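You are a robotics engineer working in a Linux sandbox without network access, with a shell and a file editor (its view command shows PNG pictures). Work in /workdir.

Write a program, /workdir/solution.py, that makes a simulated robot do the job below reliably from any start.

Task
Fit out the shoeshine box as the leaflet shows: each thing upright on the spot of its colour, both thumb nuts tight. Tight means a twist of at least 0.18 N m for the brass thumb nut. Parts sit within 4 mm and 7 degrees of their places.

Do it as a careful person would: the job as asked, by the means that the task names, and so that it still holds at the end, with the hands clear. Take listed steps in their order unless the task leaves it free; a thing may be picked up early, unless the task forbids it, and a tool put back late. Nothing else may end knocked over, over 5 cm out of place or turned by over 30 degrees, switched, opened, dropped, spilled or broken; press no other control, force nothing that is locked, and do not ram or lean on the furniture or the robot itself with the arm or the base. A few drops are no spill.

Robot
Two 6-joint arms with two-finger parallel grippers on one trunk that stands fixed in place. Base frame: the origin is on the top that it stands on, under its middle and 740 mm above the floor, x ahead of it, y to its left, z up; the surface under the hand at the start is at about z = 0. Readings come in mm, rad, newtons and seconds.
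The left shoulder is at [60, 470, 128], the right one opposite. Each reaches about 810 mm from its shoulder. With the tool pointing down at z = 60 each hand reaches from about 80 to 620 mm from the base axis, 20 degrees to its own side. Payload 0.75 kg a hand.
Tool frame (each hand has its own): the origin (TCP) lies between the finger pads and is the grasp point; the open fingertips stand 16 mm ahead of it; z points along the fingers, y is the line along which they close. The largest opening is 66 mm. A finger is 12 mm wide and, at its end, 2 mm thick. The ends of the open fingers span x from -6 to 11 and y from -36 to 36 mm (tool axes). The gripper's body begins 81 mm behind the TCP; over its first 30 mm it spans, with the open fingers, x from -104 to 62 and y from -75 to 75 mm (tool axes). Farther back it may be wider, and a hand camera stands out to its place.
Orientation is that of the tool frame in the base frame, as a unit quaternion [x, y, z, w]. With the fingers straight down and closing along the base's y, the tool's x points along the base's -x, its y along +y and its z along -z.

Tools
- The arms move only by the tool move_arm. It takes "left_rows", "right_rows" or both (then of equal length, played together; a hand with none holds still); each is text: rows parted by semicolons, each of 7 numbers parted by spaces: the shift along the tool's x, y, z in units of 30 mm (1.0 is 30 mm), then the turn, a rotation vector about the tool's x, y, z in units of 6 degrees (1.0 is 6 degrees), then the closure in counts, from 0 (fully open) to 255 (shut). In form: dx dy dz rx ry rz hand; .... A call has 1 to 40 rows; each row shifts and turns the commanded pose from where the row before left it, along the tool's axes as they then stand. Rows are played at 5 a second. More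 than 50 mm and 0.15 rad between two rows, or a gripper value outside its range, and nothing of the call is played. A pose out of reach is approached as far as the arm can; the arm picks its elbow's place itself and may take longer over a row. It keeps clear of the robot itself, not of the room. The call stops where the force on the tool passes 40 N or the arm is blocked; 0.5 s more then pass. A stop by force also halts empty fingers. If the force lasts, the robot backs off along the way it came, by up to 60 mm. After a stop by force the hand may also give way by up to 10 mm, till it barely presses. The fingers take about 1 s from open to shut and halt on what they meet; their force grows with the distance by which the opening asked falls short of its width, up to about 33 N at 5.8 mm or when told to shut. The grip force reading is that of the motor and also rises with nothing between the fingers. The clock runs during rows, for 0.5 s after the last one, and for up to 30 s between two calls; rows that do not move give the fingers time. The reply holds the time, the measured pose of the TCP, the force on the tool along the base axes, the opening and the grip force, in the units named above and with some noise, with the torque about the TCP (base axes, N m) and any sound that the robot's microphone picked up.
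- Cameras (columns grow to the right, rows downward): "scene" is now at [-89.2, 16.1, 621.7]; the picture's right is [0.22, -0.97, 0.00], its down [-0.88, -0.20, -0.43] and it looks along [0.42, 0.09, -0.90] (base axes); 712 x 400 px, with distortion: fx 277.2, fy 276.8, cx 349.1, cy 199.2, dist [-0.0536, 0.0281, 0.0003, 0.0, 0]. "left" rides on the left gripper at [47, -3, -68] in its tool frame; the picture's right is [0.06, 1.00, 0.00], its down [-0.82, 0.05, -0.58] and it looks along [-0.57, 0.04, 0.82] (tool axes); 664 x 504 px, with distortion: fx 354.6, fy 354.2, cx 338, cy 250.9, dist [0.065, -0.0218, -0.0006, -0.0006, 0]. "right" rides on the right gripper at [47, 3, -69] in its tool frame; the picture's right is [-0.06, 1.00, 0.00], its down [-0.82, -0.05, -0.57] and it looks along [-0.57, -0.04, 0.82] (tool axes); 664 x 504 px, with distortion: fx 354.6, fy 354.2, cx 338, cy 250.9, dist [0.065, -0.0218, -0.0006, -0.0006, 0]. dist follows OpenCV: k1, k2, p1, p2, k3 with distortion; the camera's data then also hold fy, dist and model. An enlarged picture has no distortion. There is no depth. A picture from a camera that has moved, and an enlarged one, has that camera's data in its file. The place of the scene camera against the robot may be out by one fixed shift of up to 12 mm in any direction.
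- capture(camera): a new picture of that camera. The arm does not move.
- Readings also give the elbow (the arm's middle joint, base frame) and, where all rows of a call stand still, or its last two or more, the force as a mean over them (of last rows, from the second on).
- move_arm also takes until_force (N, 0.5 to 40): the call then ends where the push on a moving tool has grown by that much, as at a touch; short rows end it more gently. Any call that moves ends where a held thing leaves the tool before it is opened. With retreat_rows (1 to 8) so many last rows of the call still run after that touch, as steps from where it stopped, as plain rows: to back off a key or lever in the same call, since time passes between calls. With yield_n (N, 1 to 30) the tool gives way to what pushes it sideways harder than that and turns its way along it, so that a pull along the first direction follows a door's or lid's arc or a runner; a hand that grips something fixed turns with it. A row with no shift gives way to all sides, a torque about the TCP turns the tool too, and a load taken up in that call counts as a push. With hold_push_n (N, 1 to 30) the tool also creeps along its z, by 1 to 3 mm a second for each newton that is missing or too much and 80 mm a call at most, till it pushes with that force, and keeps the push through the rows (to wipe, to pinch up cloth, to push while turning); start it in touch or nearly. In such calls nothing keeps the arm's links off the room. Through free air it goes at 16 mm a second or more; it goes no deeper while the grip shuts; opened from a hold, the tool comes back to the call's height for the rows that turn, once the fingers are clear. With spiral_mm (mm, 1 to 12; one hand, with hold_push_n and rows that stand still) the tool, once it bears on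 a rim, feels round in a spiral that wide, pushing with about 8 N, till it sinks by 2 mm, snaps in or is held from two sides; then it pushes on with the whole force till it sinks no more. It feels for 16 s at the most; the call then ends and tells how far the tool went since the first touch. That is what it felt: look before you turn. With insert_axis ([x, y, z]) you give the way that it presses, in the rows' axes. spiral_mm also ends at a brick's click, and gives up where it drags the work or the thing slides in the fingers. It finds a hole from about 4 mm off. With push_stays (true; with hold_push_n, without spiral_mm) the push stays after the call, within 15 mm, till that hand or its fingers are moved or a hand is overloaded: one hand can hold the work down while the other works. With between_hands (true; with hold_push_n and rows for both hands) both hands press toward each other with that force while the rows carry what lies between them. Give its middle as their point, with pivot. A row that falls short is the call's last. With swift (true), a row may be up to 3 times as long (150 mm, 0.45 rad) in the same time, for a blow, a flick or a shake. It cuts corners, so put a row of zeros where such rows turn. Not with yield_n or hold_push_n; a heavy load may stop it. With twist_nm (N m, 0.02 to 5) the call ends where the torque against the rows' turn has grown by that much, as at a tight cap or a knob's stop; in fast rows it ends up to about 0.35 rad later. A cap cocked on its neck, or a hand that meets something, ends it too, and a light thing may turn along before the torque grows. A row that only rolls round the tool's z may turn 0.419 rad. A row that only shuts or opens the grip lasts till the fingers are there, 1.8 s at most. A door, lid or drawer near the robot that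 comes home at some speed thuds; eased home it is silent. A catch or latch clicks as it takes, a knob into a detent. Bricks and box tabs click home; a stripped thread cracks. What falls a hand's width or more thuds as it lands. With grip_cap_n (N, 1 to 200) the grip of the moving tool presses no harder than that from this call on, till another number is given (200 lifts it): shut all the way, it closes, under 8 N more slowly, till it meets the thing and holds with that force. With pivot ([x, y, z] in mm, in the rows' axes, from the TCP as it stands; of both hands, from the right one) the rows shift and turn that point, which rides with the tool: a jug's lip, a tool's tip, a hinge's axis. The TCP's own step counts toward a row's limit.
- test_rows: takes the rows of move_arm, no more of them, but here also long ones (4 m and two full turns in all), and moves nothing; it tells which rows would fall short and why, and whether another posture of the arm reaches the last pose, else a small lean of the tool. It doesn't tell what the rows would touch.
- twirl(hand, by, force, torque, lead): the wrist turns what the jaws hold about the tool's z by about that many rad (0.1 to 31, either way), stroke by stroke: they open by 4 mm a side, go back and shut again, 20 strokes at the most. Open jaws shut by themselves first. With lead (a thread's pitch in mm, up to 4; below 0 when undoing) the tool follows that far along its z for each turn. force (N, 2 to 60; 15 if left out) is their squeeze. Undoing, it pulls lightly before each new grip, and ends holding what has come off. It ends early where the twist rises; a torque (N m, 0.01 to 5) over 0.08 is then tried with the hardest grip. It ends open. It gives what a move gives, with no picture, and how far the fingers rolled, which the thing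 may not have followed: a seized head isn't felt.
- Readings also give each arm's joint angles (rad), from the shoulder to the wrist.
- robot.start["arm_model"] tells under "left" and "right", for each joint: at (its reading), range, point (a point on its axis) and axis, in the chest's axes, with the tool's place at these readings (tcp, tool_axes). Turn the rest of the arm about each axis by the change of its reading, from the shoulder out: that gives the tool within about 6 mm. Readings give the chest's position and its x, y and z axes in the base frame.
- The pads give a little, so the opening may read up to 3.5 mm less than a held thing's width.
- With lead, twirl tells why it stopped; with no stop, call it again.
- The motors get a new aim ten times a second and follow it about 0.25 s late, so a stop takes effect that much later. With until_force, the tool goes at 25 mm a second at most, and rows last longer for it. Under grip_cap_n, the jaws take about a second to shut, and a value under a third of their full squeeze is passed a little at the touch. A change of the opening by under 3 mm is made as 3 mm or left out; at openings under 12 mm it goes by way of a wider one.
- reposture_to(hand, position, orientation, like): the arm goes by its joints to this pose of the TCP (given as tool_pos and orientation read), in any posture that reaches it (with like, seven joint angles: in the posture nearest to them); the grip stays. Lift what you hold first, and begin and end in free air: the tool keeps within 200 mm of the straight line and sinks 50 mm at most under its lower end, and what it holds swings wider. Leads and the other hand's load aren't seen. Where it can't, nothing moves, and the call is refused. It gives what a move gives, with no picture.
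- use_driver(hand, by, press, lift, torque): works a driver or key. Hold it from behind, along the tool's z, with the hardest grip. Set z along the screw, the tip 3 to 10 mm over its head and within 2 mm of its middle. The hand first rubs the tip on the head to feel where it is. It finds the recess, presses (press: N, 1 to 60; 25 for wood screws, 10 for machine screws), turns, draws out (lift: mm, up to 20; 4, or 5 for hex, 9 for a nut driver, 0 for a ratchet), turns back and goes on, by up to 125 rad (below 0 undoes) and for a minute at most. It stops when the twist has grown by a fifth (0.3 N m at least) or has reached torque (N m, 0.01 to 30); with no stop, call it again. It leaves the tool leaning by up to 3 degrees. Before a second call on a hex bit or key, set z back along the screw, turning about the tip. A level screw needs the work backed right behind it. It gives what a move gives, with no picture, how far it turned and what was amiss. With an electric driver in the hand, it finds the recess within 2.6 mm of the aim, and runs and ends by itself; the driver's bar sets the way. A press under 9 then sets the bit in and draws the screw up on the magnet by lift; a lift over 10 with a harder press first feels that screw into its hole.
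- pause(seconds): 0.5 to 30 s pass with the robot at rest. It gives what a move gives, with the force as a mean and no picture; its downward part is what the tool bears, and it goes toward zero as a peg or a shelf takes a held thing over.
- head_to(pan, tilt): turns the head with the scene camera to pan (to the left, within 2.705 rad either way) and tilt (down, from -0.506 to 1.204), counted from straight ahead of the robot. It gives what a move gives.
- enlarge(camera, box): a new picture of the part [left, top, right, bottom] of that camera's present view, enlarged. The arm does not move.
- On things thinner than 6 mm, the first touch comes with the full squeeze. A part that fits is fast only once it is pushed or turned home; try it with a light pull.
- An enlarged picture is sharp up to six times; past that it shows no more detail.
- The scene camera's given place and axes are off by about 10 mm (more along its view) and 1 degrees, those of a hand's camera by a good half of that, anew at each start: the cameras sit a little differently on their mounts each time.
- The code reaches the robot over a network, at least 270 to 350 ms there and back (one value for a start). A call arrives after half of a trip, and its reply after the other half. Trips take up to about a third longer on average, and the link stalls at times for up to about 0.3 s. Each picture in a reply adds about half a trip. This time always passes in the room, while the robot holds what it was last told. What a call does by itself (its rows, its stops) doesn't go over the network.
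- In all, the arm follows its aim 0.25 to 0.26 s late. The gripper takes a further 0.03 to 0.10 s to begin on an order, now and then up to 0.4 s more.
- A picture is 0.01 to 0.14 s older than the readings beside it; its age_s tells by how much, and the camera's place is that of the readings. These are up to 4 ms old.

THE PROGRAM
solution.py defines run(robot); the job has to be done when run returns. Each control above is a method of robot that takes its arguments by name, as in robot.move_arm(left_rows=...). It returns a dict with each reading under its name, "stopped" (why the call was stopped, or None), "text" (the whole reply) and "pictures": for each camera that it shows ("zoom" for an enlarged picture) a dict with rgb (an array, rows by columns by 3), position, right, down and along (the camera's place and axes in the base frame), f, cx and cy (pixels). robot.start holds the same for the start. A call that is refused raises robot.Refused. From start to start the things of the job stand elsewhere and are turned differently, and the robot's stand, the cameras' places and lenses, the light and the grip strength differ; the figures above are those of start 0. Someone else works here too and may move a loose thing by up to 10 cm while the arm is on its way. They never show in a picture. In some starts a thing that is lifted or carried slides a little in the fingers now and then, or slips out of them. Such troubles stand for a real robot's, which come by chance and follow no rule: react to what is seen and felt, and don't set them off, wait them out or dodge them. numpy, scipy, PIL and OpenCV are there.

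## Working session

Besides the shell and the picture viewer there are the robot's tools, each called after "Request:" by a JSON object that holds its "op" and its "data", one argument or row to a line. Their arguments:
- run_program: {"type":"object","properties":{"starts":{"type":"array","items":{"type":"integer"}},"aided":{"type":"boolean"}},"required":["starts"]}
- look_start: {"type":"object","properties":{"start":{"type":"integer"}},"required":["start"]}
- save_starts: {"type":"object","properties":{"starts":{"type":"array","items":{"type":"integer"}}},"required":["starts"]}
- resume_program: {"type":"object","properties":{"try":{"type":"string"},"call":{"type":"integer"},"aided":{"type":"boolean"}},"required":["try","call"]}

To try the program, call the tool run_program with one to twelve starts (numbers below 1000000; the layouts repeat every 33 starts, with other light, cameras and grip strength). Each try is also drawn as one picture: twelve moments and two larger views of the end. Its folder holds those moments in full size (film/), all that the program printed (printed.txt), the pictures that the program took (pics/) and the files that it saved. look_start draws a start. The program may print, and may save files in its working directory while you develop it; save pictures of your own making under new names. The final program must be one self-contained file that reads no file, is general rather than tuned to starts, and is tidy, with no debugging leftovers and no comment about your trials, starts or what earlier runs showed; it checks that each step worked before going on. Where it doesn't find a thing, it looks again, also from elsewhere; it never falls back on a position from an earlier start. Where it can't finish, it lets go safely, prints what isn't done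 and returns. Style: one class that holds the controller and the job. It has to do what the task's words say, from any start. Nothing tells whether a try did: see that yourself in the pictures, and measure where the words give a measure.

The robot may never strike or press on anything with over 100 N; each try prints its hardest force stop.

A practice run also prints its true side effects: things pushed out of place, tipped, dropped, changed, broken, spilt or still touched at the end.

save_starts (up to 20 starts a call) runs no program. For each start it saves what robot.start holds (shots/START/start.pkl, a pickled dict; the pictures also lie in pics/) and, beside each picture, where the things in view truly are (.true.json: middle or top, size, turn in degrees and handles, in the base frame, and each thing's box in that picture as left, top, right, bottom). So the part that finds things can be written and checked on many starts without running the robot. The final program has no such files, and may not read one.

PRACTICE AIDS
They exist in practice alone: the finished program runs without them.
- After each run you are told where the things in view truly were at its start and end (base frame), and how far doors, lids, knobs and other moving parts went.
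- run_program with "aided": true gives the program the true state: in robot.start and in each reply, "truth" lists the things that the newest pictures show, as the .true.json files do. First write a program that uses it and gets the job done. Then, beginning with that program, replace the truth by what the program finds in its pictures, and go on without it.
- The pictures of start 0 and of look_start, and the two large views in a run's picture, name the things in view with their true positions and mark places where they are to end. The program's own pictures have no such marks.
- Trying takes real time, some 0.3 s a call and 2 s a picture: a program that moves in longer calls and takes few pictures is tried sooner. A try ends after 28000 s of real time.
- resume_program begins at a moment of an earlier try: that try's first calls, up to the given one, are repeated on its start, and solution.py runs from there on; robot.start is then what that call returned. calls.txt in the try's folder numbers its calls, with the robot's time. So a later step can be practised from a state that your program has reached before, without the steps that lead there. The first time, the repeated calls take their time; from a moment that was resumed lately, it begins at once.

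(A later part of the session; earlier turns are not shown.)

```bash
cd /workdir; cat src/p2_vision.py; cat src/p4_control.py
```

```text
# ---------------------------------------------------------------------------- fitting edges

def camera_pose(picture):
    pose = shift(*picture["position"])
    left, _, right = np.linalg.svd(np.c_[picture["right"], picture["down"], picture["along"]])
    pose[:3, :3] = left @ right
    return pose


def make_view(camera, picture):
    """A picture without distortion, with its camera's data."""
    rgb = np.asarray(picture["rgb"])
    focal = np.array([picture["f"], picture.get("fy", picture["f"])])
    centre = np.array([picture["cx"], picture["cy"]])
    valid = np.ones(rgb.shape[:2], np.uint8)
    if "dist" in picture:
        lens = np.array([[focal[0], 0, centre[0]], [0, focal[1], centre[1]], [0, 0, 1]])
        grid = cv2.initUndistortRectifyMap(lens, np.asarray(picture["dist"], float), None, lens,
                                           rgb.shape[1::-1], cv2.CV_32FC1)
        rgb = cv2.remap(rgb, *grid, cv2.INTER_CUBIC, borderMode=cv2.BORDER_REPLICATE)
        valid = cv2.remap(valid, *grid, cv2.INTER_NEAREST)
    return SimpleNamespace(
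        camera=camera, pose=camera_pose(picture), focal=focal, centre=centre, rgb=rgb, slopes={},
        image=cv2.GaussianBlur(rgb.astype(np.float32) / 20, (0, 0), 0.7),
        valid=cv2.erode(valid, np.ones((9, 9)), borderValue=0))


def project(view, points):
    return points[..., :2] / np.maximum(points[..., 2:], 1.0) * view.focal + view.centre


def sample(image, pixels):
    """The image at a two-dimensional array of pixel places; 0 outside."""
    return cv2.remap(image, np.clip(pixels, -9, 9999).astype(np.float32), None, cv2.INTER_LINEAR)


def cast(view, bodies, pixels):
    """Depth, colour, slant and plane of the nearest solid's face behind each pixel."""
    rays = np.c_[(pixels - view.centre) / view.focal, np.ones(len(pixels))]
    units = rays / np.linalg.norm(rays, axis=1, keepdims=True)
    depth, face, plane = np.full(len(rays), 1e6), np.zeros((len(rays), 3)), np.ones((len(rays), 4))
    colour = np.tile(np.array(COLOURS["table"], float), (len(rays), 1))
    for pose, solids in bodies:
        eye = inverse(pose)[:3, 3]
        for body in solids:
            middle = apply(pose, body.middle)
            index = np.nonzero(middle @ middle - (units @ middle) ** 2 < body.radius ** 2 + 0.1)[0]
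            if not len(index):
                continue
            slope = rays[index] @ (pose[:3, :3] @ body.planes[:, :3].T) + 1e-12
            meet = -(body.planes[:, :3] @ eye + body.planes[:, 3]) / slope
            entry = np.where(slope < 0, meet, -1e9)
            near = entry.max(1)
            hit = (near < np.where(slope > 0, meet, 1e9).min(1)) & (near > 1) & (near < depth[index])
            index, met = index[hit], entry[hit].argmax(1)
            depth[index], colour[index] = near[hit], body.colour
            face[index] = body.faces[met] @ pose[:3, :3].T
            plane[index] = body.planes[met] @ inverse(pose)
    return depth, colour, face, plane


def edge_points(solids, eye, spacing):
    """Points along the solids' edges as seen from eye, and the edges' directions there."""
    points, tangents = [], []
    for body in solids:
        lines = list(body.lines)
        if body.cone:
            (x, y, r0, z0), (_, _, r1, z1) = body.cone
            radius = r0 + (r1 - r0) * (eye[2] - z0) / (z1 - z0)
            spread = math.acos(np.clip(radius / (math.hypot(eye[0] - x, eye[1] - y) + 1e-6), -1, 1))
            for a in math.atan2(eye[1] - y, eye[0] - x) + np.array([-spread, spread]):
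                out = np.array([math.cos(a), math.sin(a), 0])
                lines.append(((x, y, z0) + r0 * out, (x, y, z1) + r1 * out))
        for start, end in lines:
            length = np.linalg.norm(end - start)
            n = max(2, int(length / spacing))
            points.append(start + np.outer((np.arange(n) + 0.5) / n, end - start))
            tangents.append(np.tile((end - start) / length, (n, 1)))
        for x, y, radius, z in body.rings:
            a = np.linspace(0, 2 * np.pi, max(16, int(2 * np.pi * radius / spacing)), False)
            points.append(np.c_[x + radius * np.cos(a), y + radius * np.sin(a), 0 * a + z])
            tangents.append(np.c_[-np.sin(a), np.cos(a), 0 * a])
    return np.vstack(points), np.vstack(tangents)


def visible_edges(view, pose, solids, others):
    """The edge points that the camera should see, with their normals and changes of colour."""
    eye = inverse(pose)[:3, 3]
    points, tangents = edge_points(solids, eye, min(6 * np.linalg.norm(eye) / view.focal[0], 6))
    seen = apply(pose, points)
    pixels = project(view, seen)
    along = project(view, seen + 0.1 * tangents @ pose[:3, :3].T) - pixels
    length = np.linalg.norm(along, axis=1)
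    size = np.maximum(seen[:, 2], 1) / view.focal[0]
    keep = (seen[:, 2] > 15) & (length * size > 0.025) & (sample(view.valid, pixels[None])[0] > 0)
    points, pixels, size, seen = points[keep], pixels[keep], size[keep], seen[keep]
    normals = along[keep, ::-1] * (-1, 1) / length[keep, None]
    close = np.maximum(0.45, 0.12 / size)
    across = np.array([-close - 1.4, -close, close, close + 1.4])[..., None] * normals
    depth, colour, face, plane = [part.reshape(4, len(points), *part.shape[1:]) for part in cast(
        view, [(pose, solids)] + others, (pixels + across).reshape(-1, 2))]
    flush = np.abs((plane[..., :3] * seen).sum(2) + plane[..., 3]) < 0.05
    depth = np.where(flush, 0, depth - seen[:, 2])

    def same(i, j):
        return ((np.abs(colour[i] - colour[j]).sum(1) < 1)
                & (np.linalg.norm(face[i] - face[j], axis=1) < 0.5)
                & (np.abs(depth[i] - depth[j]) < 3 + 15 * size))

    keep = ((np.minimum(depth[1], depth[2]) > -5 - 3 * size)
            & (np.maximum(depth[1], depth[2]) > -1 - 2 * size)
            & ~same(1, 2) & same(0, 1) & same(2, 3))
    before, after = colour[0, keep], colour[3, keep]
    changes = np.array([1.25 * after + 20 - 0.8 * before, 0.8 * after - 1.25 * before - 20])
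    return SimpleNamespace(points=points[keep], normals=normals[keep], size=size[keep],
                           changes=changes / np.linalg.norm(changes, axis=2, keepdims=True),
                           weight=np.where(np.linalg.norm(after - before, axis=1) > 30, 1, 0.35))


def edge_strength(slope, changes):
    """0 to 1: how well a colour slope across an edge agrees with it, whichever side is lit."""
    steep = np.linalg.norm(slope, axis=-1) + 1e-6
    agree = np.maximum((slope * changes[0]).sum(-1), (slope * changes[1]).sum(-1)) / steep
    return np.clip(0.1 + agree, 0, 1) * steep ** 2 / (steep ** 2 + 0.05)


def match_edges(view, pixels, edges, spread):
    """For each edge point, how far along its normal the picture has an edge, and how good."""
    reach = int(2 * spread + 1)
    line = pixels[:, None] + np.arange(-reach - 2, reach + 3)[:, None] * edges.normals[:, None]
    along = edges.normals[:, None, ::-1] * (-1, 1)
    profile = sum(sample(view.image, line + step * along) for step in (-1.5, 0, 1.5)) / 3
    slope = (profile[:, 2:] - profile[:, :-2]) / 2
    steep = np.linalg.norm(slope, axis=2)
    before, here, after = steep[:, :-2], steep[:, 1:-1], steep[:, 2:]
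    bend = np.minimum(before - 2 * here + after, -1e-6)
    offset = np.arange(-reach, reach + 1) + np.clip((before - after) / (2 * bend), -0.5, 0.5)
    good = edge_strength(slope[:, 1:-1], edges.changes[:, :, None]) * (here >= before) * (here > after)
    best = (good * np.exp(-0.5 * (offset / spread) ** 2)).argmax(1)
    rows = np.arange(len(best))
    return offset[rows, best], good[rows, best]


def edge_jacobian(view, pose, edges):
    """How each edge point moves along its normal, in pixels, when the thing shifts and turns."""
    seen = apply(pose, edges.points)
    flat = edges.normals * view.focal / seen[:, 2:]
    push = np.c_[flat, -(flat * seen[:, :2]).sum(1) / seen[:, 2]] @ pose[:3, :3]
    return np.c_[push, np.cross(edges.points, push)]


def blurred_slopes(view, blur):
    if blur not in view.slopes:
        soft = cv2.GaussianBlur(view.image, (0, 0), blur) * (blur / 2)
        view.slopes[blur] = [cv2.Sobel(soft, cv2.CV_32F, *axis, ksize=1) / 2
                             for axis in ((1, 0), (0, 1))]
    return view.slopes[blur]


def importance(jacobian, edges, known):
    """Each edge point's part in a score: more for the few that alone tell of some motion."""
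    spread = np.linalg.inv((jacobian.T * edges.weight) @ jacobian + 4 * known)
    leverage = edges.weight * ((jacobian @ spread) * jacobian).sum(1)
    return (leverage / leverage.sum() + edges.weight / edges.weight.sum()) / 2


def search(view, pose, edges, prior):
    """The move within the prior that best lays the edges on the picture, from coarse to fine."""
    jacobian = edge_jacobian(view, pose, edges)
    spread = math.sqrt(((jacobian @ prior) * jacobian).sum(1).mean())
    if spread < 1.5:
        return np.zeros(6)
    random = np.random.default_rng(0)
    known, stiff = np.linalg.inv(prior), jacobian.T @ jacobian / len(jacobian)
    some = np.searchsorted(importance(jacobian, edges, known).cumsum(), (np.arange(150) + 0.5) / 150)
    some, weight = np.unique(some, return_counts=True)
    normals, weight = edges.normals[some], weight / 150
    moves = random.multivariate_normal(np.zeros(6), 2 * prior, 1500)
    for blur in [b for b in (12, 8, 5, 3.5, 2.5) if b < 0.6 * spread] + [2, 1.5]:
        turned = edges.points[some] @ Rotation.from_rotvec(moves[:, 3:]).as_matrix().swapaxes(1, 2)
        pixels = project(view, apply(pose, turned + moves[:, None, :3]))
        slope = sum(sample(image, pixels) * normals[:, [axis]]
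                    for axis, image in enumerate(blurred_slopes(view, blur)))
        score = (edge_strength(slope / 2, edges.changes[:, some]) @ weight
                 - 0.003 * ((moves @ known) * moves).sum(1))
        best = moves[np.argsort(-score)[:30]]
        jitter = np.linalg.inv(known + 3 * stiff / blur ** 2)
        moves = np.vstack([best, best.repeat(20, 0)
                           + random.multivariate_normal(np.zeros(6), jitter, 600, "ignore")])
    return moves[0]


def track(view, pose, solids, prior, others):
    """Fits a thing near pose. others(move) gives the bodies around it, in the camera's frame.

    Gives its move, the covariance of that and the share of its edges that were found;
    or None if too little of it is in view.
    """
    move, known = np.zeros(6), np.linalg.inv(prior)
    for stage, spread in enumerate((0, 2.5, 2, 1.5, 1.2, 1)):
        if stage in (0, 1, 4):
            edges = visible_edges(view, pose @ twist(move), solids, others(move))
            if edges.weight.sum() < 10:
                return None
        if not spread:
            move = search(view, pose, edges, prior)
            continue
        now = pose @ twist(move)
        miss, good = match_edges(view, project(view, apply(now, edges.points)), edges, spread)
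        jacobian, step = edge_jacobian(view, now, edges), np.zeros(6)
        noise = np.hypot(0.4, 0.12 / edges.size)
        trust = np.clip(1.5 * good - 0.25, 0, 1) * edges.weight / noise ** 2 / max(1, len(good) / 60)
        for _ in range(4):
            weight = trust / (1 + ((miss - jacobian @ step) / (1.4 * spread * noise)) ** 2)
            information = (jacobian.T * weight) @ jacobian + known
            step = np.linalg.solve(information, (jacobian.T * weight) @ miss - known @ move)
        move = move + step
    edges.found = (good > 0.2) & (np.abs(miss - jacobian @ step) < 2.5 * noise)
    return SimpleNamespace(move=move, covariance=np.linalg.inv(information), edges=edges,
                           share=edges.found @ importance(jacobian, edges, known),
                           surprise=math.sqrt(move @ known @ move))


# ---------------------------------------------------------------------------- finding colours

def tints(view, table):
    """Each pixel's tint against that of the table, which most of these pixels show."""
    logs, size = np.log(view.image * 20 + 6), np.array(view.rgb.shape[1::-1])

    def terms(pixels):
        u, v = np.moveaxis(pixels / size - 0.5, -1, 0)
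        return np.stack([u ** 0, u, v, u * u, u * v, v * v], -1)

    values, basis = sample(logs, table[None])[0], terms(table)
    light = np.outer(np.eye(6)[0], np.median(values, 0))
    for _ in range(6):
        weighted = basis.T / (1 + (np.linalg.norm(values - basis @ light, axis=1) / 0.12) ** 4)
        light = np.linalg.solve(weighted @ basis + np.diag([0] + [0.3] * 5), weighted @ values)
    red, green, blue = np.moveaxis(logs - terms(np.indices(size).T) @ light, -1, 0)
    return np.dstack([red - green, blue - green, (red + green + blue) / 3]).astype(np.float32)


def likeness(tint, colour):
    """0 to 1: how well tints agree with a colour, which gloss may have made paler."""
    hue, lightness = np.array(TINTS[colour][:2]), TINTS[colour][2:]
    fullness = np.clip(tint[..., :2] @ hue / (hue @ hue), 0.65, 1.25)
    miss = np.linalg.norm(tint[..., :2] - fullness[..., None] * hue, axis=-1)
    beyond = tint[..., 2] - np.clip(tint[..., 2], *lightness)
    return np.exp(-0.5 * ((miss / (0.03 + 0.1 * np.linalg.norm(hue))) ** 2 + (beyond / 0.1) ** 2))


def best_places(marks, symmetry, shows, taken):
    """The poses, best first and with their scores, at which marks fall on their colours.

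    shows(colour, z) and taken are maps of the table, as fine as every second cell of a height map.
    """
    cell = 2 * MAP_CELL
    yaws = np.arange(1 if symmetry > 2 else 120 // symmetry) * np.pi / 60
    scores = np.zeros((len(yaws), *taken.shape), np.float32)
    for colour, inside, outside in marks:
        for points, weight in ((inside, 1.0), (outside, -0.6)):
            for x, y, z in points:
                layer = (shows(colour, round(z)) - 2 * taken * (weight > 0)) * weight
                layer = (layer / len(points) / len(marks)).astype(np.float32)
                for score, place in zip(scores, complex(x, y) * np.exp(1j * yaws) / cell):
                    score += np.roll(layer, (-round(place.imag), -round(place.real)), (0, 1))
    places = []
    while len(places) < 5 and scores.max() > 0.3:
        k, row, column = np.unravel_index(scores.argmax(), scores.shape)
        places.append((scores.max(), shift(*MAP_CORNER + cell * np.array([column, row]))
                       @ turn(z=yaws[k])))
        alike = np.cos((yaws - yaws[k]) * symmetry) > 0.5
        scores[alike, max(0, row - 7):row + 8, max(0, column - 7):column + 8] = 0
    return places


# ---------------------------------------------------------------------------- the job

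ROW_UNITS = np.array([30, 30, 30] + [math.radians(6)] * 3)
ARM_DOUBT = np.array([0.03] * 6 + [0.008] * 4 + [3] * 3 + [0.01] * 3 + [5] * 3 + [0.012] * 3)
FIRM = (0.1, 0.1, 0.1, 0.001, 0.001, 0.001)
IN_SLOT = (1, 0.5, 0.1, 0.01, 0.002, 0.006)
NUDGED = (5, 5, 0, 0, 0, 0.03)
CREEP = (0.3, 0.2, 0.3, 0.003, 0.02, 0.003)
SLID = ((2.5, 0.5, 2.5, 0.01, 0.08, 0.01), (7, 1, 7, 0.03, 0.2, 0.03))
< truncated lines 286-442 >
            return [(back @ pose, solids) for pose, solids in self.bodies([name, *riders], state)]

        riders = self.riders(name) if name == "holder" else {}
        solids = self.solids(name) + [moved(body, pose) for rider, pose in riders.items()
                                      for body in self.solids(rider)]
        pose, slope = self.seen(view, name)
        prior = slope @ self.doubt @ slope.T
        gain = self.doubt @ slope.T @ np.linalg.inv(prior)
        fit = track(view, pose, solids, prior, others)
        if fit:
            fit.change, fit.gained = gain @ fit.move, gain @ (prior - fit.covariance) @ gain.T
            fit.merit = fit.share - 0.1 * max(0, fit.surprise - 3.5)
        return fit

    def measure(self, view, name, *spreads):
        """Takes in what a view tells of a thing: True if seen, False if missed, None if hidden.

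        spreads tell how far it may have shifted unnoticed; that is believed if it fits better.
        """
        before, best = self.doubt, None
        for spread in (0, *spreads):
            self.doubt = before.copy()
            self.loosen(name, spread)
            fit = self.fit(view, name)
            if fit is None and best is None:
                break
            if fit and (best is None or fit.merit > best.merit + 0.07):
                best, best.doubt = fit, self.doubt
            if best.merit > 0.9:
                break
        self.doubt = before
        if best is None or best.merit < 0.6:
            return best and False
        self.state += best.change
        self.doubt = (best.doubt - (best.gained + best.gained.T) / 2
                      + np.diag((0.02 * best.change) ** 2))
        return True

    def outline(self, *names):
        return np.vstack([apply(self.where(name), body.corners)
                          for name in names for body in self.solids(name)])

    def zoom(self, *names):
        return self.snap("scene", self.outline(*names))

    # ------------------------------------------------------------------------ finding

    def backdrop(self, view):
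        """A view's tints, and for each pixel the depth of what is known to be there."""
        back = inverse(self.eye(view))
        bodies = [(back @ pose, solids) for pose, solids in self.bodies()]
        size = view.rgb.shape[1::-1]
        coarse = np.indices(np.add(size, 2) // 3).T * 3 + 1
        depth = cast(view, bodies, coarse.reshape(-1, 2))[0].reshape(coarse.shape[:2])
        depth = depth.astype(np.float32).repeat(3, 0).repeat(3, 1)[:size[1], :size[0]] * view.valid
        table = list(product(range(0, 700, 12), range(-540, 580, 12), [0]))
        table = project(view, apply(back, table))
        return tints(view, table[sample(depth, table[None])[0] > 9e5]), depth

    def find_walls(self, view):
        """Sees where the table meets the bluer walls ahead and to the left."""
        tint, back = self.backdrop(view)[0], inverse(self.eye(view))
        for axis, out, along in ((0, range(660, 820, 4), [*range(-540, -380, 10), *range(330, 560, 10)]),
                                 (1, range(570, 780, 4), range(250, 520, 10))):
            points = np.zeros((len(out), len(along), 3))
            points[..., axis], points[..., 1 - axis] = np.meshgrid(out, along, indexing="ij")
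            blue = np.median(sample(tint, project(view, apply(back, points))) @ (-1, 1, 0), axis=1)
            if (blue > 0.055).any():
                self.walls[axis] = out[np.argmax(blue > 0.055)] - 4

    def candidates(self, view, name):
        """The free places on the table at which a view shows the colours of a missing thing."""
        tint, depth = self.backdrop(view)
        back = inverse(self.eye(view))
        taken = height_maps(self.bodies(HANDS), self.walls + 30)[0][::2, ::2] > 3
        grid = MAP_CORNER + 2 * MAP_CELL * np.indices(taken.shape[::-1]).T
        taken |= (grid < TABLE_CORNER).any(2)

        @lru_cache(maxsize=None)
        def shows(colour, z):
            seen = apply(back, np.dstack([grid, np.full(taken.shape, z)]))
            pixels = project(view, seen)
            behind = sample(depth, pixels)
            trust = (behind > seen[..., 2] - 5) * (seen[..., 2] > 20) * np.where(behind > 9e5, 1, 0.5)
            return 0.25 + trust * (likeness(sample(tint, pixels), colour) - 0.25)

        riders = self.riders(name)
        marks = [(colour, apply(pose, inside), apply(pose, np.reshape(outside, (-1, 3))))
                 for member, pose in {name: np.eye(4), **riders}.items()
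                 for colour, inside, outside in KINDS[member].marks]
        return best_places(marks, 1 if riders else len(KINDS[name].turns), shows, taken)

    def suppose(self, view, name, pose):
        """Notes a thing near a pose: known across the camera's ray, and so only as well as that."""
        rough = not KINDS[name].round
        self.missing.discard(name)
        self.note(name, None, pose, (300, 300, 0.1, 0.002, 0.002, 0.001 + 0.04 * rough))
        seen, slope = self.seen(view, name)
        across = np.c_[np.eye(2), -seen[:2, 3] / seen[2, 3]] @ seen[:3, :3] @ slope[:3]
        link = across @ self.doubt
        self.doubt = self.doubt - link.T @ np.linalg.solve(
            link @ across.T + (3.5 + 1.5 * rough) ** 2 * np.eye(2), link)

    def find(self, view, name):
        """Searches a view for a missing thing: by its colours first, then by its edges."""
        if self.things[name].parent == "box" and self.measure(view, name, SLID[0]):
            self.missing.discard(name)
            return
        state, doubt, best = self.state, self.doubt, None
        places = self.candidates(view, name)
        for score, pose in places:
            if best and score < places[0][0] - 0.15:
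                break
            self.state, self.doubt = state.copy(), doubt.copy()
            self.suppose(view, name, pose)
            close = self.zoom(name) if view.camera == "scene" else view
            fit = self.fit(close, name)
            if fit and fit.merit > max(0.6, 1.25 - score) and (not best or fit.merit + score > best[0]):
                best = fit.merit + score, pose, close
        self.state, self.doubt = state, doubt
        self.missing.add(name)
        if best:
            self.suppose(view, name, best[1])
            self.measure(best[2], name)

    def look_for_missing(self, view):
        for _ in range(2):
            count = len(self.missing)
            for name in sorted(self.missing, key=[*PLAINEST_FIRST, *IN_HOLDER].index):
                self.find(view, name)
            if len(self.missing) == count:
                break

    def take_stock(self):
        """Checks from the head that all on the table still stands there, and finds what doesn't."""
        view = self.overview = self.snap("scene")
        for name in PLAINEST_FIRST:
            if name not in self.missing and self.things[name].parent is None:
                fit = self.fit(view, name)
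                if fit and fit.merit < 0.6 and self.measure(self.zoom(name), name, NUDGED) is False:
                    self.missing.add(name)
        self.look_for_missing(view)

    # ------------------------------------------------------------------------ moving

    @staticmethod
    def read_pose(reply, hand):
        pose = shift(*reply[hand + "_tool_pos"])
        pose[:3, :3] = Rotation.from_quat(reply[hand + "_orientation"]).as_matrix()
        return pose

    def read(self, reply):
        self.reply = reply
        for hand, arm in self.arms.items():
            arm.joints = joints_for(arm.shoulder, self.read_pose(reply, hand))
            arm.opening = reply[hand + "_opening"]

    def resync(self, hand):
        """After a stop, or a row that fell short, the robot aims at about where the tool is."""
        arm = self.arms[hand]
        arm.aim = arm.goal = self.read_pose(self.reply, hand)
        arm.bias, arm.in_step = np.zeros(6), False

    def fall_in(self, hand):
        """Tells the robot its aim outright, since rows only add to whatever aim it has."""
        arm = self.arms[hand]
        with suppress(self.robot.Refused):
            self.read(self.robot.reposture_to(
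                hand=hand, position=arm.aim[:3, 3].tolist(), like=self.reply[hand + "_joint angles"],
                orientation=Rotation.from_matrix(arm.aim[:3, :3]).as_quat().tolist()))
            arm.in_step = not self.reply["stopped"]

    def send(self, hand, aims, **options):
        """Plays these aims as rows; False if the robot stopped on the way."""
        arm, rows = self.arms[hand], []
        for aim in aims:
            way = untwist(inverse(arm.aim) @ aim)
            rolls = np.abs(way / ROW_UNITS)[:5].max() < 2e-4
            count = int(max(np.linalg.norm(way[:3]) / 45,
                            np.linalg.norm(way[3:]) / (0.41 if rolls else 0.14))) + 1
            for left in range(count, 0, -1):
                row = (untwist(inverse(arm.aim) @ aim) / left / ROW_UNITS).round(4)
                row[:5] *= not rolls
                arm.aim = arm.aim @ twist(row * ROW_UNITS)
                rows.append(" ".join(f"{value:.4f}" for value in row) + f" {arm.closure}")
        for first in range(0, len(rows), 40):
            self.read(self.robot.move_arm(**{hand + "_rows": ";".join(rows[first:first + 40])},
                                          **options))
            if self.reply["stopped"] or "out of reach" in self.reply["text"]:
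                self.resync(hand)
                return False
        return True

    def play(self, hand, path):
        """Moves through these joint readings, aiming beside them by the arm's present bias."""
        arm = self.arms[hand]
        goals = [links(arm.shoulder, joints)[2] for joints in path + path[-1:]]
        arm.goal = goals[-1]
        return self.send(hand, [shift(*goal[:3, 3]) @ twist(arm.bias) @ shift(*-goal[:3, 3]) @ goal
                                for goal in goals])

    def go(self, hand, path):
        if not self.play(hand, path):
            raise Trouble(f"the {hand} hand fell short: {self.reply['stopped'] or 'out of reach'}")

    def correct(self, hand, gain=1.0, height=True):
        """Adds to the bias what sag and friction have kept the tool short of its last goal."""
        arm = self.arms[hand]
        now = links(arm.shoulder, arm.joints)[2]
        miss = np.r_[arm.goal[:3, 3] - now[:3, 3], 0.8 * untwist(arm.goal @ inverse(now))[3:]]
        miss[2] *= 0.8 * height
        limit = np.array([7, 7, 14, 0.035, 0.035, 0.035])
        arm.bias = np.clip(arm.bias + gain * miss, -limit, limit)

    def reach(self, hand, tool):
        joints = self.solve(hand, tool)
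        if joints is None:
            raise Trouble(f"the {hand} arm cannot reach")
        return joints

    def line(self, hand, start, end, pace):
        """The joint readings along a straight line between two tool poses."""
        way = untwist(inverse(start) @ end)
        count = int(max(np.linalg.norm(way[:3]), 250 * np.linalg.norm(way[3:])) / pace) + 1
        return [self.reach(hand, slerp(start, end, (k + 1) / count)) for k in range(count)]

    def glide(self, hand, tool, pace=10.0):
        self.go(hand, self.line(hand, self.where(hand), tool, pace))

    def error(self, hand, tool):
        """How far the fingertips, or the thing they hold, are beside and above their place."""
        held = self.arms[hand].held
        now = self.where(hand)
        points = (apply(inverse(now) @ self.where(held), KINDS[held].skin) if held
                  else apply(FINGERTIP, [(0, -25, 0), (0, 25, 0)]))
        miss = apply(now, points) - apply(tool, points)
        return np.hypot(miss[:, 0], miss[:, 1]).max(), miss[:, 2].mean()

    def lead(self, hand, tool):
        """How far above a pose the last goal lay."""
        arm = self.arms[hand]
        return self.error(hand, tool)[1] + arm.goal[2, 3] - links(arm.shoulder, arm.joints)[2][2, 3]

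    def circling(self, hand, tool, height, sway=1.0, pace=0.3):
        """A path down onto a pose in small circles, which undo friction in joints and contacts."""
        waist, count = turn(z=self.arms[hand].joints[0]), max(12, int(height / pace))
        path = []
        for k in range(1, count + 1):
            size, left = sway * min(1, k / 3, (count - k) / 7), count - k
            aside = apply(waist, (1.6 * size * math.sin(1.3 * left),
                                  2.6 * size * math.sin(0.95 * left), height * left / count))
            path.append(self.reach(hand, shift(*tool[:3, 3] + aside)
                                   @ turn(z=0.012 * size * math.sin(0.7 * left))
                                   @ shift(*-tool[:3, 3]) @ tool))
        return path

    def shuffle(self, hand, tool, sway=1.0, pace=0.3):
        self.go(hand, self.circling(hand, tool, self.lead(hand, tool), sway, pace))

    def align(self, hand, tool, beside):
        """Comes down onto a pose, better aimed each time, until the tool rests there."""
        for attempt in range(6):
            self.correct(hand, 1 if attempt < 2 else 0.6)
            way = self.line(hand, self.where(hand), shift(z=8) @ tool, 10)
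            self.go(hand, way + self.circling(hand, tool, 8, pace=0.65))
            miss = self.error(hand, tool)
            if miss[0] < beside * (1 + attempt / 5) and abs(miss[1]) < 2.5:
                break
        self.correct(hand, 0.5)

    def lower(self, hand, tool, steer=0.5, slack=0.8):
        """Goes straight down to a pose in short moves; False if something holds the tool up."""
        height, stalled = self.error(hand, tool)[1], 0
        asked = min(height, self.lead(hand, tool))
        while height > slack:
            force = self.reply[hand + "_contact_force"][2]
            if force > 20 or stalled > (3 if height < 1.8 else 8 if force > 9 else 16):
                return height < 1.8
            self.correct(hand, steer, height=False)
            step = max(1.5, min(0.6 * height, 5 if stalled else 12)) + (height - asked > 1.5)
            start, asked = shift(z=asked) @ tool, asked - step
            if not self.play(hand, self.line(hand, start, shift(z=asked) @ tool, 4)):
                return False
            sunk, height = height - self.error(hand, tool)[1], self.error(hand, tool)[1]
            stalled = stalled + step - sunk if sunk < 0.3 * step else 0
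        return True

    def spin(self, hand, angle, pace=0.4, **options):
        """Turns the last joint alone by this angle; False if the turn was stopped."""
        arm, count = self.arms[hand], math.ceil(abs(angle) / pace)
        arm.goal = arm.goal @ turn(z=angle)
        return self.send(hand, [arm.aim @ turn(z=angle * (k + 1) / count) for k in range(count)],
                         **options)

    def set_opening(self, hand, opening, wait=True):
        arm = self.arms[hand]
        arm.closure = int(np.interp(opening, *CLOSURES))
        if wait:
            self.send(hand, [arm.aim] * 2)
```

```bash
cd /workdir; sed -n 1,185p src/p4_control.py
```

```text
# ---------------------------------------------------------------------------- the job

ROW_UNITS = np.array([30, 30, 30] + [math.radians(6)] * 3)
ARM_DOUBT = np.array([0.03] * 6 + [0.008] * 4 + [3] * 3 + [0.01] * 3 + [5] * 3 + [0.012] * 3)
FIRM = (0.1, 0.1, 0.1, 0.001, 0.001, 0.001)
IN_SLOT = (1, 0.5, 0.1, 0.01, 0.002, 0.006)
NUDGED = (5, 5, 0, 0, 0, 0.03)
CREEP = (0.3, 0.2, 0.3, 0.003, 0.02, 0.003)
SLID = ((2.5, 0.5, 2.5, 0.01, 0.08, 0.01), (7, 1, 7, 0.03, 0.2, 0.03))
PITCH, STROKE, TIGHT, WRIST_FRICTION = 1.25, 5.4, 0.18, 0.08


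class Trouble(Exception):
    """A step did not go as planned."""


class ShoeshineJob:
    """Controls both arms and works through the leaflet."""

    def __init__(self, robot):
        self.robot = robot
        start = robot.start
        sizes = dict(jitter=6, scene=6, left=22, right=22)
        names = list(KINDS) + [hand + " fingers" for hand in HANDS]
        sizes.update(dict.fromkeys(names, 6))
        ends = np.cumsum(list(sizes.values()))
        self.slot = {name: np.arange(end - sizes[name], end) for name, end in zip(sizes, ends)}
        self.state, self.doubt = np.zeros(ends[-1]), np.zeros((ends[-1], ends[-1]))
        self.things, self.arms, self.done = {}, {}, []
        self.missing, self.failures = set(PLAINEST_FIRST), Counter()
        self.walls, self.overview = np.array([700.0, 590.0]), None
        self.forget("scene", (10, 10, 14, 0.015, 0.015, 0.015))
        for name in PLAINEST_FIRST:
            self.note(name, None, np.eye(4), FIRM)
        for name, seat in IN_HOLDER.items():
            self.note(name, "holder", seat, IN_SLOT)
        for hand in HANDS:
            tool = self.read_pose(start, hand)
            self.arms[hand] = SimpleNamespace(
                shoulder=np.add(start["arm_model"][hand]["point"][1], start["chest position"]),
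                mount=inverse(tool) @ camera_pose(start["pictures"][hand]),
                aim=tool, goal=tool, bias=np.zeros(6), closure=0, in_step=True,
                joints=None, opening=None, held=None)
            self.forget(hand, ARM_DOUBT)
            self.note(hand + " fingers", hand, np.eye(4), FIRM)
        self.read(start)

    # ------------------------------------------------------------------------ what is where

    def forget(self, name, spread):
        slot = self.slot[name]
        self.state[slot] = self.doubt[slot] = self.doubt[:, slot] = 0
        self.doubt[slot, slot] = np.square(spread)

    def loosen(self, name, spread):
        """Allows for an unseen shift and turn; for a held thing, along and about the pads."""
        slot = self.slot[name]
        moves = np.eye(len(slot)) * spread
        if name in KINDS and self.things[name].parent in HANDS:
            pads = inverse(self.things[name].pose) @ PADS
            moves = np.array([untwist(pads @ twist(1e-3 * move) @ inverse(pads)) * 1e3
                              for move in moves])
        self.doubt[np.ix_(slot, slot)] += moves.T @ moves

    def note(self, name, parent, pose, spread):
        """Notes a thing's pose in a hand, in the box or, with no parent, on the table."""
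        self.things[name] = SimpleNamespace(parent=parent, pose=pose)
        self.forget(name, spread)

    def hand_over(self, name, parent, spread):
        """Notes that a thing now rides with another parent, from where it is."""
        self.note(name, parent, inverse(self.where(parent)) @ self.where(name), spread)

    def where(self, name, state=None):
        """The true pose of a thing or a tool."""
        state = self.state if state is None else state
        if name is None:
            return np.eye(4)
        if name in HANDS:
            return self.frames(name, self.arms[name].joints, state)[2]
        thing = self.things[name]
        return self.where(thing.parent, state) @ thing.pose @ twist(state[self.slot[name]])

    def solids(self, name):
        if name in KINDS:
            return KINDS[name].solids
        return finger_solids(round(self.arms[self.things[name].parent].opening, 1))

    def riders(self, name):
        """The things that stand in the holder or the box, with their poses there."""
        return {other: thing.pose @ twist(self.state[self.slot[other]])
                for other, thing in self.things.items()
                if thing.parent == name and other not in self.missing}

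    def frames(self, hand, joints, state=None):
        """The true frames of an arm's links when its joints read so."""
        errors = (self.state if state is None else state)[self.slot[hand]]
        base = shift(*self.arms[hand].shoulder) @ twist(errors[10:16])
        return [base @ link for link in links((0, 0, 0), joints + joint_errors(errors, joints))]

    def solve(self, hand, tool):
        """The joint readings at which the tool truly has this pose; None if out of reach."""
        errors = self.state[self.slot[hand]]
        base = shift(*self.arms[hand].shoulder) @ twist(errors[10:16])
        true = joints_for(np.zeros(3), inverse(base) @ tool)
        joints = true - joint_errors(errors, true - errors[:6])
        return joints if (joints > LOWEST).all() and (joints < HIGHEST).all() else None

    def bodies(self, without=(), state=None):
        """All known things and the robot, as (pose, solids)."""
        gone = self.missing | set(without) & set(HANDS)
        bodies = [(self.where(name, state), self.solids(name)) for name, thing in self.things.items()
                  if name not in without and not gone & {name, thing.parent}]
        for hand, arm in self.arms.items():
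            bodies.append((shift(*arm.shoulder[:2]), ARM_BASE))
            if hand not in without:
                bodies += zip(self.frames(hand, arm.joints, state), (LINK, LINK, HAND_BODY))
        return bodies + [(np.eye(4), POLE)]

    # ------------------------------------------------------------------------ looking

    def snap(self, camera, around=None):
        """A new view; with around, one that is enlarged on these points."""
        if around is None:
            reply = self.robot.capture(camera=camera)
        else:
            wide = self.overview
            pixels = project(wide, apply(inverse(self.eye(wide)), around))
            size = np.array(wide.rgb.shape[1::-1])
            half = np.clip((np.ptp(pixels, axis=0) / size).max() * 0.55, 0.09, 0.49) * size
            middle = np.clip((pixels.min(0) + pixels.max(0)) / 2, half, size - half - 1)
            box = np.r_[middle - half, middle + half].round().astype(int).tolist()
            reply = self.robot.enlarge(camera=camera, box=box)
        view = make_view(camera, next(iter(reply["pictures"].values())))
        self.forget("jitter", (0.1, 0.1, 0.1, 0.0004, 0.0004, 0.0004))
        if camera in HANDS:
            arm = self.arms[camera]
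            arm.joints = joints_for(arm.shoulder, view.pose @ inverse(arm.mount))
            self.loosen(camera, 0.004 * ARM_DOUBT)
        return view

    def eye(self, view, state=None):
        """The true pose of the camera that took the latest view."""
        state = self.state if state is None else state
        errors = state[self.slot[view.camera]][-6:] + state[self.slot["jitter"]]
        if view.camera in HANDS:
            return self.where(view.camera, state) @ self.arms[view.camera].mount @ twist(errors)
        return view.pose @ twist(errors)

    def seen(self, view, name):
        """A thing's pose before a camera, and how that changes with each number of the state."""
        pose = inverse(self.eye(view)) @ self.where(name)
        chain = {"jitter", view.camera, name, self.things[name].parent} - {None}
        slope = np.zeros((6, len(self.state)))
        for index in np.concatenate([self.slot[link] for link in chain]):
            state = self.state.copy()
            state[index] += 1e-5
            slope[:, index] = untwist(inverse(self.eye(view, state) @ pose)
                                      @ self.where(name, state)) / 1e-5
        return pose, slope

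    def fit(self, view, name):
        """Fits a thing's edges in a view, without taking the result in."""
        def others(move):
            state = self.state + gain @ move
            back = inverse(self.eye(view, state))
            return [(back @ pose, solids) for pose, solids in self.bodies([name, *riders], state)]

        riders = self.riders(name) if name == "holder" else {}
        solids = self.solids(name) + [moved(body, pose) for rider, pose in riders.items()
                                      for body in self.solids(rider)]
        pose, slope = self.seen(view, name)
        prior = slope @ self.doubt @ slope.T
        gain = self.doubt @ slope.T @ np.linalg.inv(prior)
        fit = track(view, pose, solids, prior, others)
        if fit:
            fit.change, fit.gained = gain @ fit.move, gain @ (prior - fit.covariance) @ gain.T
            fit.merit = fit.share - 0.1 * max(0, fit.surprise - 3.5)
        return fit

    def measure(self, view, name, *spreads):
        """Takes in what a view tells of a thing: True if seen, False if missed, None if hidden.

        spreads tell how far it may have shifted unnoticed; that is believed if it fits better.
        """
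```

```bash
cd /workdir; cat src/p5_plan.py; cat src/p9_run.py
```

```text
    # ------------------------------------------------------------------------ planning

    def ground(self, hand, *without):
        return height_maps(self.bodies((hand, *without)), self.walls)

    def room(self, hand, joints, ground, opening, load=None, floor=1):
        """The margin that arm, hand and load keep from everything at these joints."""
        upper, fore, tool = self.frames(hand, joints)
        points = [apply(upper, UPPER_ARM_BACK), apply(fore, FOREARM_UNDERSIDE),
                  apply(tool, hand_skin(round(opening)))]
        if load is not None:
            points.append(apply(tool, load))
        return clearance(ground, np.vstack(points), floor)

    def raised(self, hand, joints, height):
        """A path that lifts the tool straight up and, at the end of its reach, from the shoulder."""
        tool, path = self.frames(hand, joints)[2], [joints]
        count = math.ceil(height / 20)
        for k in range(1, count + 1):
            step = self.solve(hand, shift(z=height * k / count) @ tool)
            if step is None or np.abs(step - path[-1]).max() > 0.2:
                step = path[-1] - (0, height / count / 520, 0, 0, 0, 0)
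            path.append(step)
        return path

    @staticmethod
    def sweep(start, end):
        count = int(np.linalg.norm((end - start) * LEVERS) / 32) + 1
        return [start + (end - start) * (k + 1) / count for k in range(count)]

    def route(self, hand, goal, opening, margin):
        """A clear path of joint readings: up, across, if need be drawn in, and down to the goal."""
        arm = self.arms[hand]
        ground, load = self.ground(hand), None
        if arm.held:
            load = apply(inverse(self.where(hand)) @ self.where(arm.held), KINDS[arm.held].skin)

        def clear(path, least):
            return all(self.room(hand, joints, ground, opening, load, 2 * least - 8) >= least
                       for joints in path)

        def climbs(joints):
            least = min(self.room(hand, joints, ground, opening, load), 4)
            paths = [self.raised(hand, joints, height) for height in (0, 30, 60, 100, 140, 190, 250)]
            return [path for path in paths if clear(path[-1:], margin) and clear(path[1:], least)]

        pairs = sorted(product(climbs(arm.joints), climbs(goal)),
                       key=lambda pair: len(pair[0]) + len(pair[1]))
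        for drawn, (up, down) in product((0, 0.3, 0.6), pairs):
            inward = np.array([0, -drawn, drawn, 0, 0, 0])
            corners = [up[-1]] + [up[-1] + inward, down[-1] + inward] * (drawn > 0) + [down[-1]]
            across = [joints for start, end in zip(corners, corners[1:])
                      for joints in self.sweep(start, np.clip(end, LOWEST, HIGHEST))]
            if clear(across[len(across) // 2:][:1], margin) and clear(across, margin):
                return up[1:] + up[-1:] + across + down[::-1]
        return None

    def travel(self, hand, tool, margins=(40, 26, 14, 8)):
        """Takes the hand to a pose, over all that stands in the way."""
        arm, goal = self.arms[hand], self.solve(hand, tool)
        opening = max(arm.opening, np.interp(-arm.closure, np.negative(CLOSURES[1]), CLOSURES[0]))
        paths = (self.route(hand, goal, opening, margin) for margin in margins if goal is not None)
        path = next(filter(None, paths), None)
        if path is None:
            raise Trouble(f"the {hand} hand has no clear way")
        if not arm.in_step:
            self.fall_in(hand)
        arm.bias = np.zeros(6)
        self.go(hand, path)

    def facing(self, hand, place, yaw=0.0, lean=0.0):
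        """The tool's turn, fingers down, leaning toward a heading counted from the shoulder's."""
        x, y = np.subtract(place[:2], self.arms[hand].shoulder[:2])
        return turn(z=math.atan2(y, x) + yaw) @ turn(y=np.pi - lean)

    def viewpoint(self, hand, place, facing, distance, ground, margin=14):
        """The nearest clear tool pose, so turned, that has this place in the hand's picture."""
        sight = self.arms[hand].mount @ turn(x=0.15)
        for back in range(distance, distance + 160, 20):
            tool = shift(*place) @ facing @ shift(*-apply(sight, (0, 0, back)))
            joints = self.solve(hand, tool)
            if joints is not None and self.room(hand, joints, ground, 66) >= margin:
                return tool
        return None

    def park(self, hand):
        side = np.sign(self.arms[hand].shoulder[1])
        place = self.arms[hand].shoulder + (250, -20 * side, 160)
        tool = shift(*place) @ self.facing(hand, place)
        if np.linalg.norm(self.where(hand)[:3, 3] - place) > 40:
            self.travel(hand, tool)

    def strain(self, hand, tool, ground, opening, rise):
        """How awkward a tool pose is that has to be reached from rise above it."""
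        low = self.solve(hand, tool)
        high = None if low is None else self.solve(hand, shift(z=rise) @ tool)
        room = 0 if high is None else self.room(hand, low, ground, opening)
        if not room or not self.room(hand, high, ground, opening):
            return np.inf
        cramped = max(0, 190 - math.dist(tool[:2, 3], self.arms[hand].shoulder[:2]),
                      115 - math.hypot(*tool[:2, 3]))
        play = min(np.min([low, high] - LOWEST), np.min(HIGHEST - [low, high]))
        return (9 / room ** 2 + (cramped / 8) ** 2 + 0.015 / play ** 2
                + 10 * max(0, 0.9 - min(low[2], high[2])) ** 2
                + 1.5 * (np.pi - tilt_of(tool)) ** 2 + 0.03 * low[5] ** 2 + 0.3 * low[3] ** 2)

    def easiest(self, hand, name, pose, grasp, ground, seating):
        """The least strain with which a grasp serves a thing at a pose, and its turn for that."""
        sort = KINDS[name]
        opening = sort.width + (7 if seating else 12)
        rise = sort.gates[0] + 20 if seating else max(sort.top - sort.tip + 24, 36)
        strains = [self.strain(hand, pose @ spin @ grasp, ground, opening, rise) for spin in sort.turns]
        return min(strains), sort.turns[int(np.argmin(strains))]

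    def vacant(self, name, parent, seats):
        """Those of these seats in the box or the holder that no thing of this sort has taken."""
        taken = [pose[:3, 3] for other, pose in self.riders(parent).items()
                 if other != name and (parent == "holder" or KINDS[other] is KINDS[name])]
        return [(parent, seat) for seat in seats
                if all(np.linalg.norm(seat[:3, 3] - place) > 15 for place in taken)]

    def home(self, name):
        """The thing's seat. Of two, the right one is filled first, by way of the left if need be."""
        seats = self.vacant(name, "box", KINDS[name].seats)
        if self.on_stud(name):
            return min(seats, key=lambda place: np.linalg.norm(place[1] - self.in_box(name)))
        first = max if KINDS[name] is NUT else min
        return first(seats, key=lambda place: (self.where("box") @ place[1])[1, 3])

    def on_stud(self, name):
        return KINDS[name] is NUT and self.things[name].parent == "box"

    def stops(self, name):
        """Where a thing may be set down in between: a slot, or table room that both arms reach."""
        sort = KINDS[name]
        if name in IN_HOLDER:
            return (self.vacant(name, "holder", IN_HOLDER.values())
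                    + self.vacant(name, "box", sort.seats))
        maps, spots = height_maps(self.bodies((name, *HANDS)), self.walls), []
        for x, y, yaw in product(range(110, 480, 20), range(-300, 320, 20),
                                 (0,) if sort.round else (0, 0.8, 1.6, 2.4)):
            pose = shift(x, y) @ turn(z=yaw)
            room = clearance(maps, apply(pose, sort.skin), -1)
            if room >= 14:
                spots.append((math.hypot(x - 60, 470 + abs(y)) - 6 * room, pose))
        chosen = []
        for _, pose in sorted(spots, key=lambda spot: spot[0]):
            if all(np.linalg.norm(pose[:2, 3] - other[:2, 3]) > 50 for other in chosen):
                chosen.append(pose)
        return [(None, pose) for pose in chosen[:6]]

    def plan(self, name):
        """Chooses hand, grasp and place for a thing: its seat, or a stop on the way there."""
        sort, home = KINDS[name], self.home(name)
        ground = height_maps(self.bodies((name, *HANDS)), self.walls)
        ways = list(product(HANDS, range(len(sort.grasps))))
        upright = np.array([np.pi - tilt_of(sort.grasps[k]) for _, k in ways]) * 30 * (sort is NUT)
        extra = np.array([(sort.grasps[k][0, 3] / 90) ** 2 * (not sort.round)
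                          + 1.5 * self.failures[name, hand, k] for hand, k in ways])

        def survey(pose, seating):
            found = [self.easiest(hand, name, pose, sort.grasps[k], ground, seating) for hand, k in ways]
            return np.array([strain for strain, _ in found]), [spin for _, spin in found]

        takes, spins = survey(self.where(name), False)
        puts = survey(self.where("box") @ home[1], True)[0] + upright
        costs, place = takes + puts + extra, home
        for stop in self.stops(name) if costs.min() > 2.5 and not self.on_stud(name) else ():
            there = survey(self.where(stop[0]) @ stop[1], stop[0] == "box")[0]
            detour = takes + there + extra + (there + puts + extra).min() + 1
            if detour.min() < costs.min():
                costs, place = detour, stop
        hand, k = ways[costs.argmin()]
        return SimpleNamespace(name=name, hand=hand, way=k, place=place, direct=place is home,
                               cost=costs.min(), grasp=spins[costs.argmin()] @ sort.grasps[k])



def run(robot):
    ShoeshineJob(robot).run()
```

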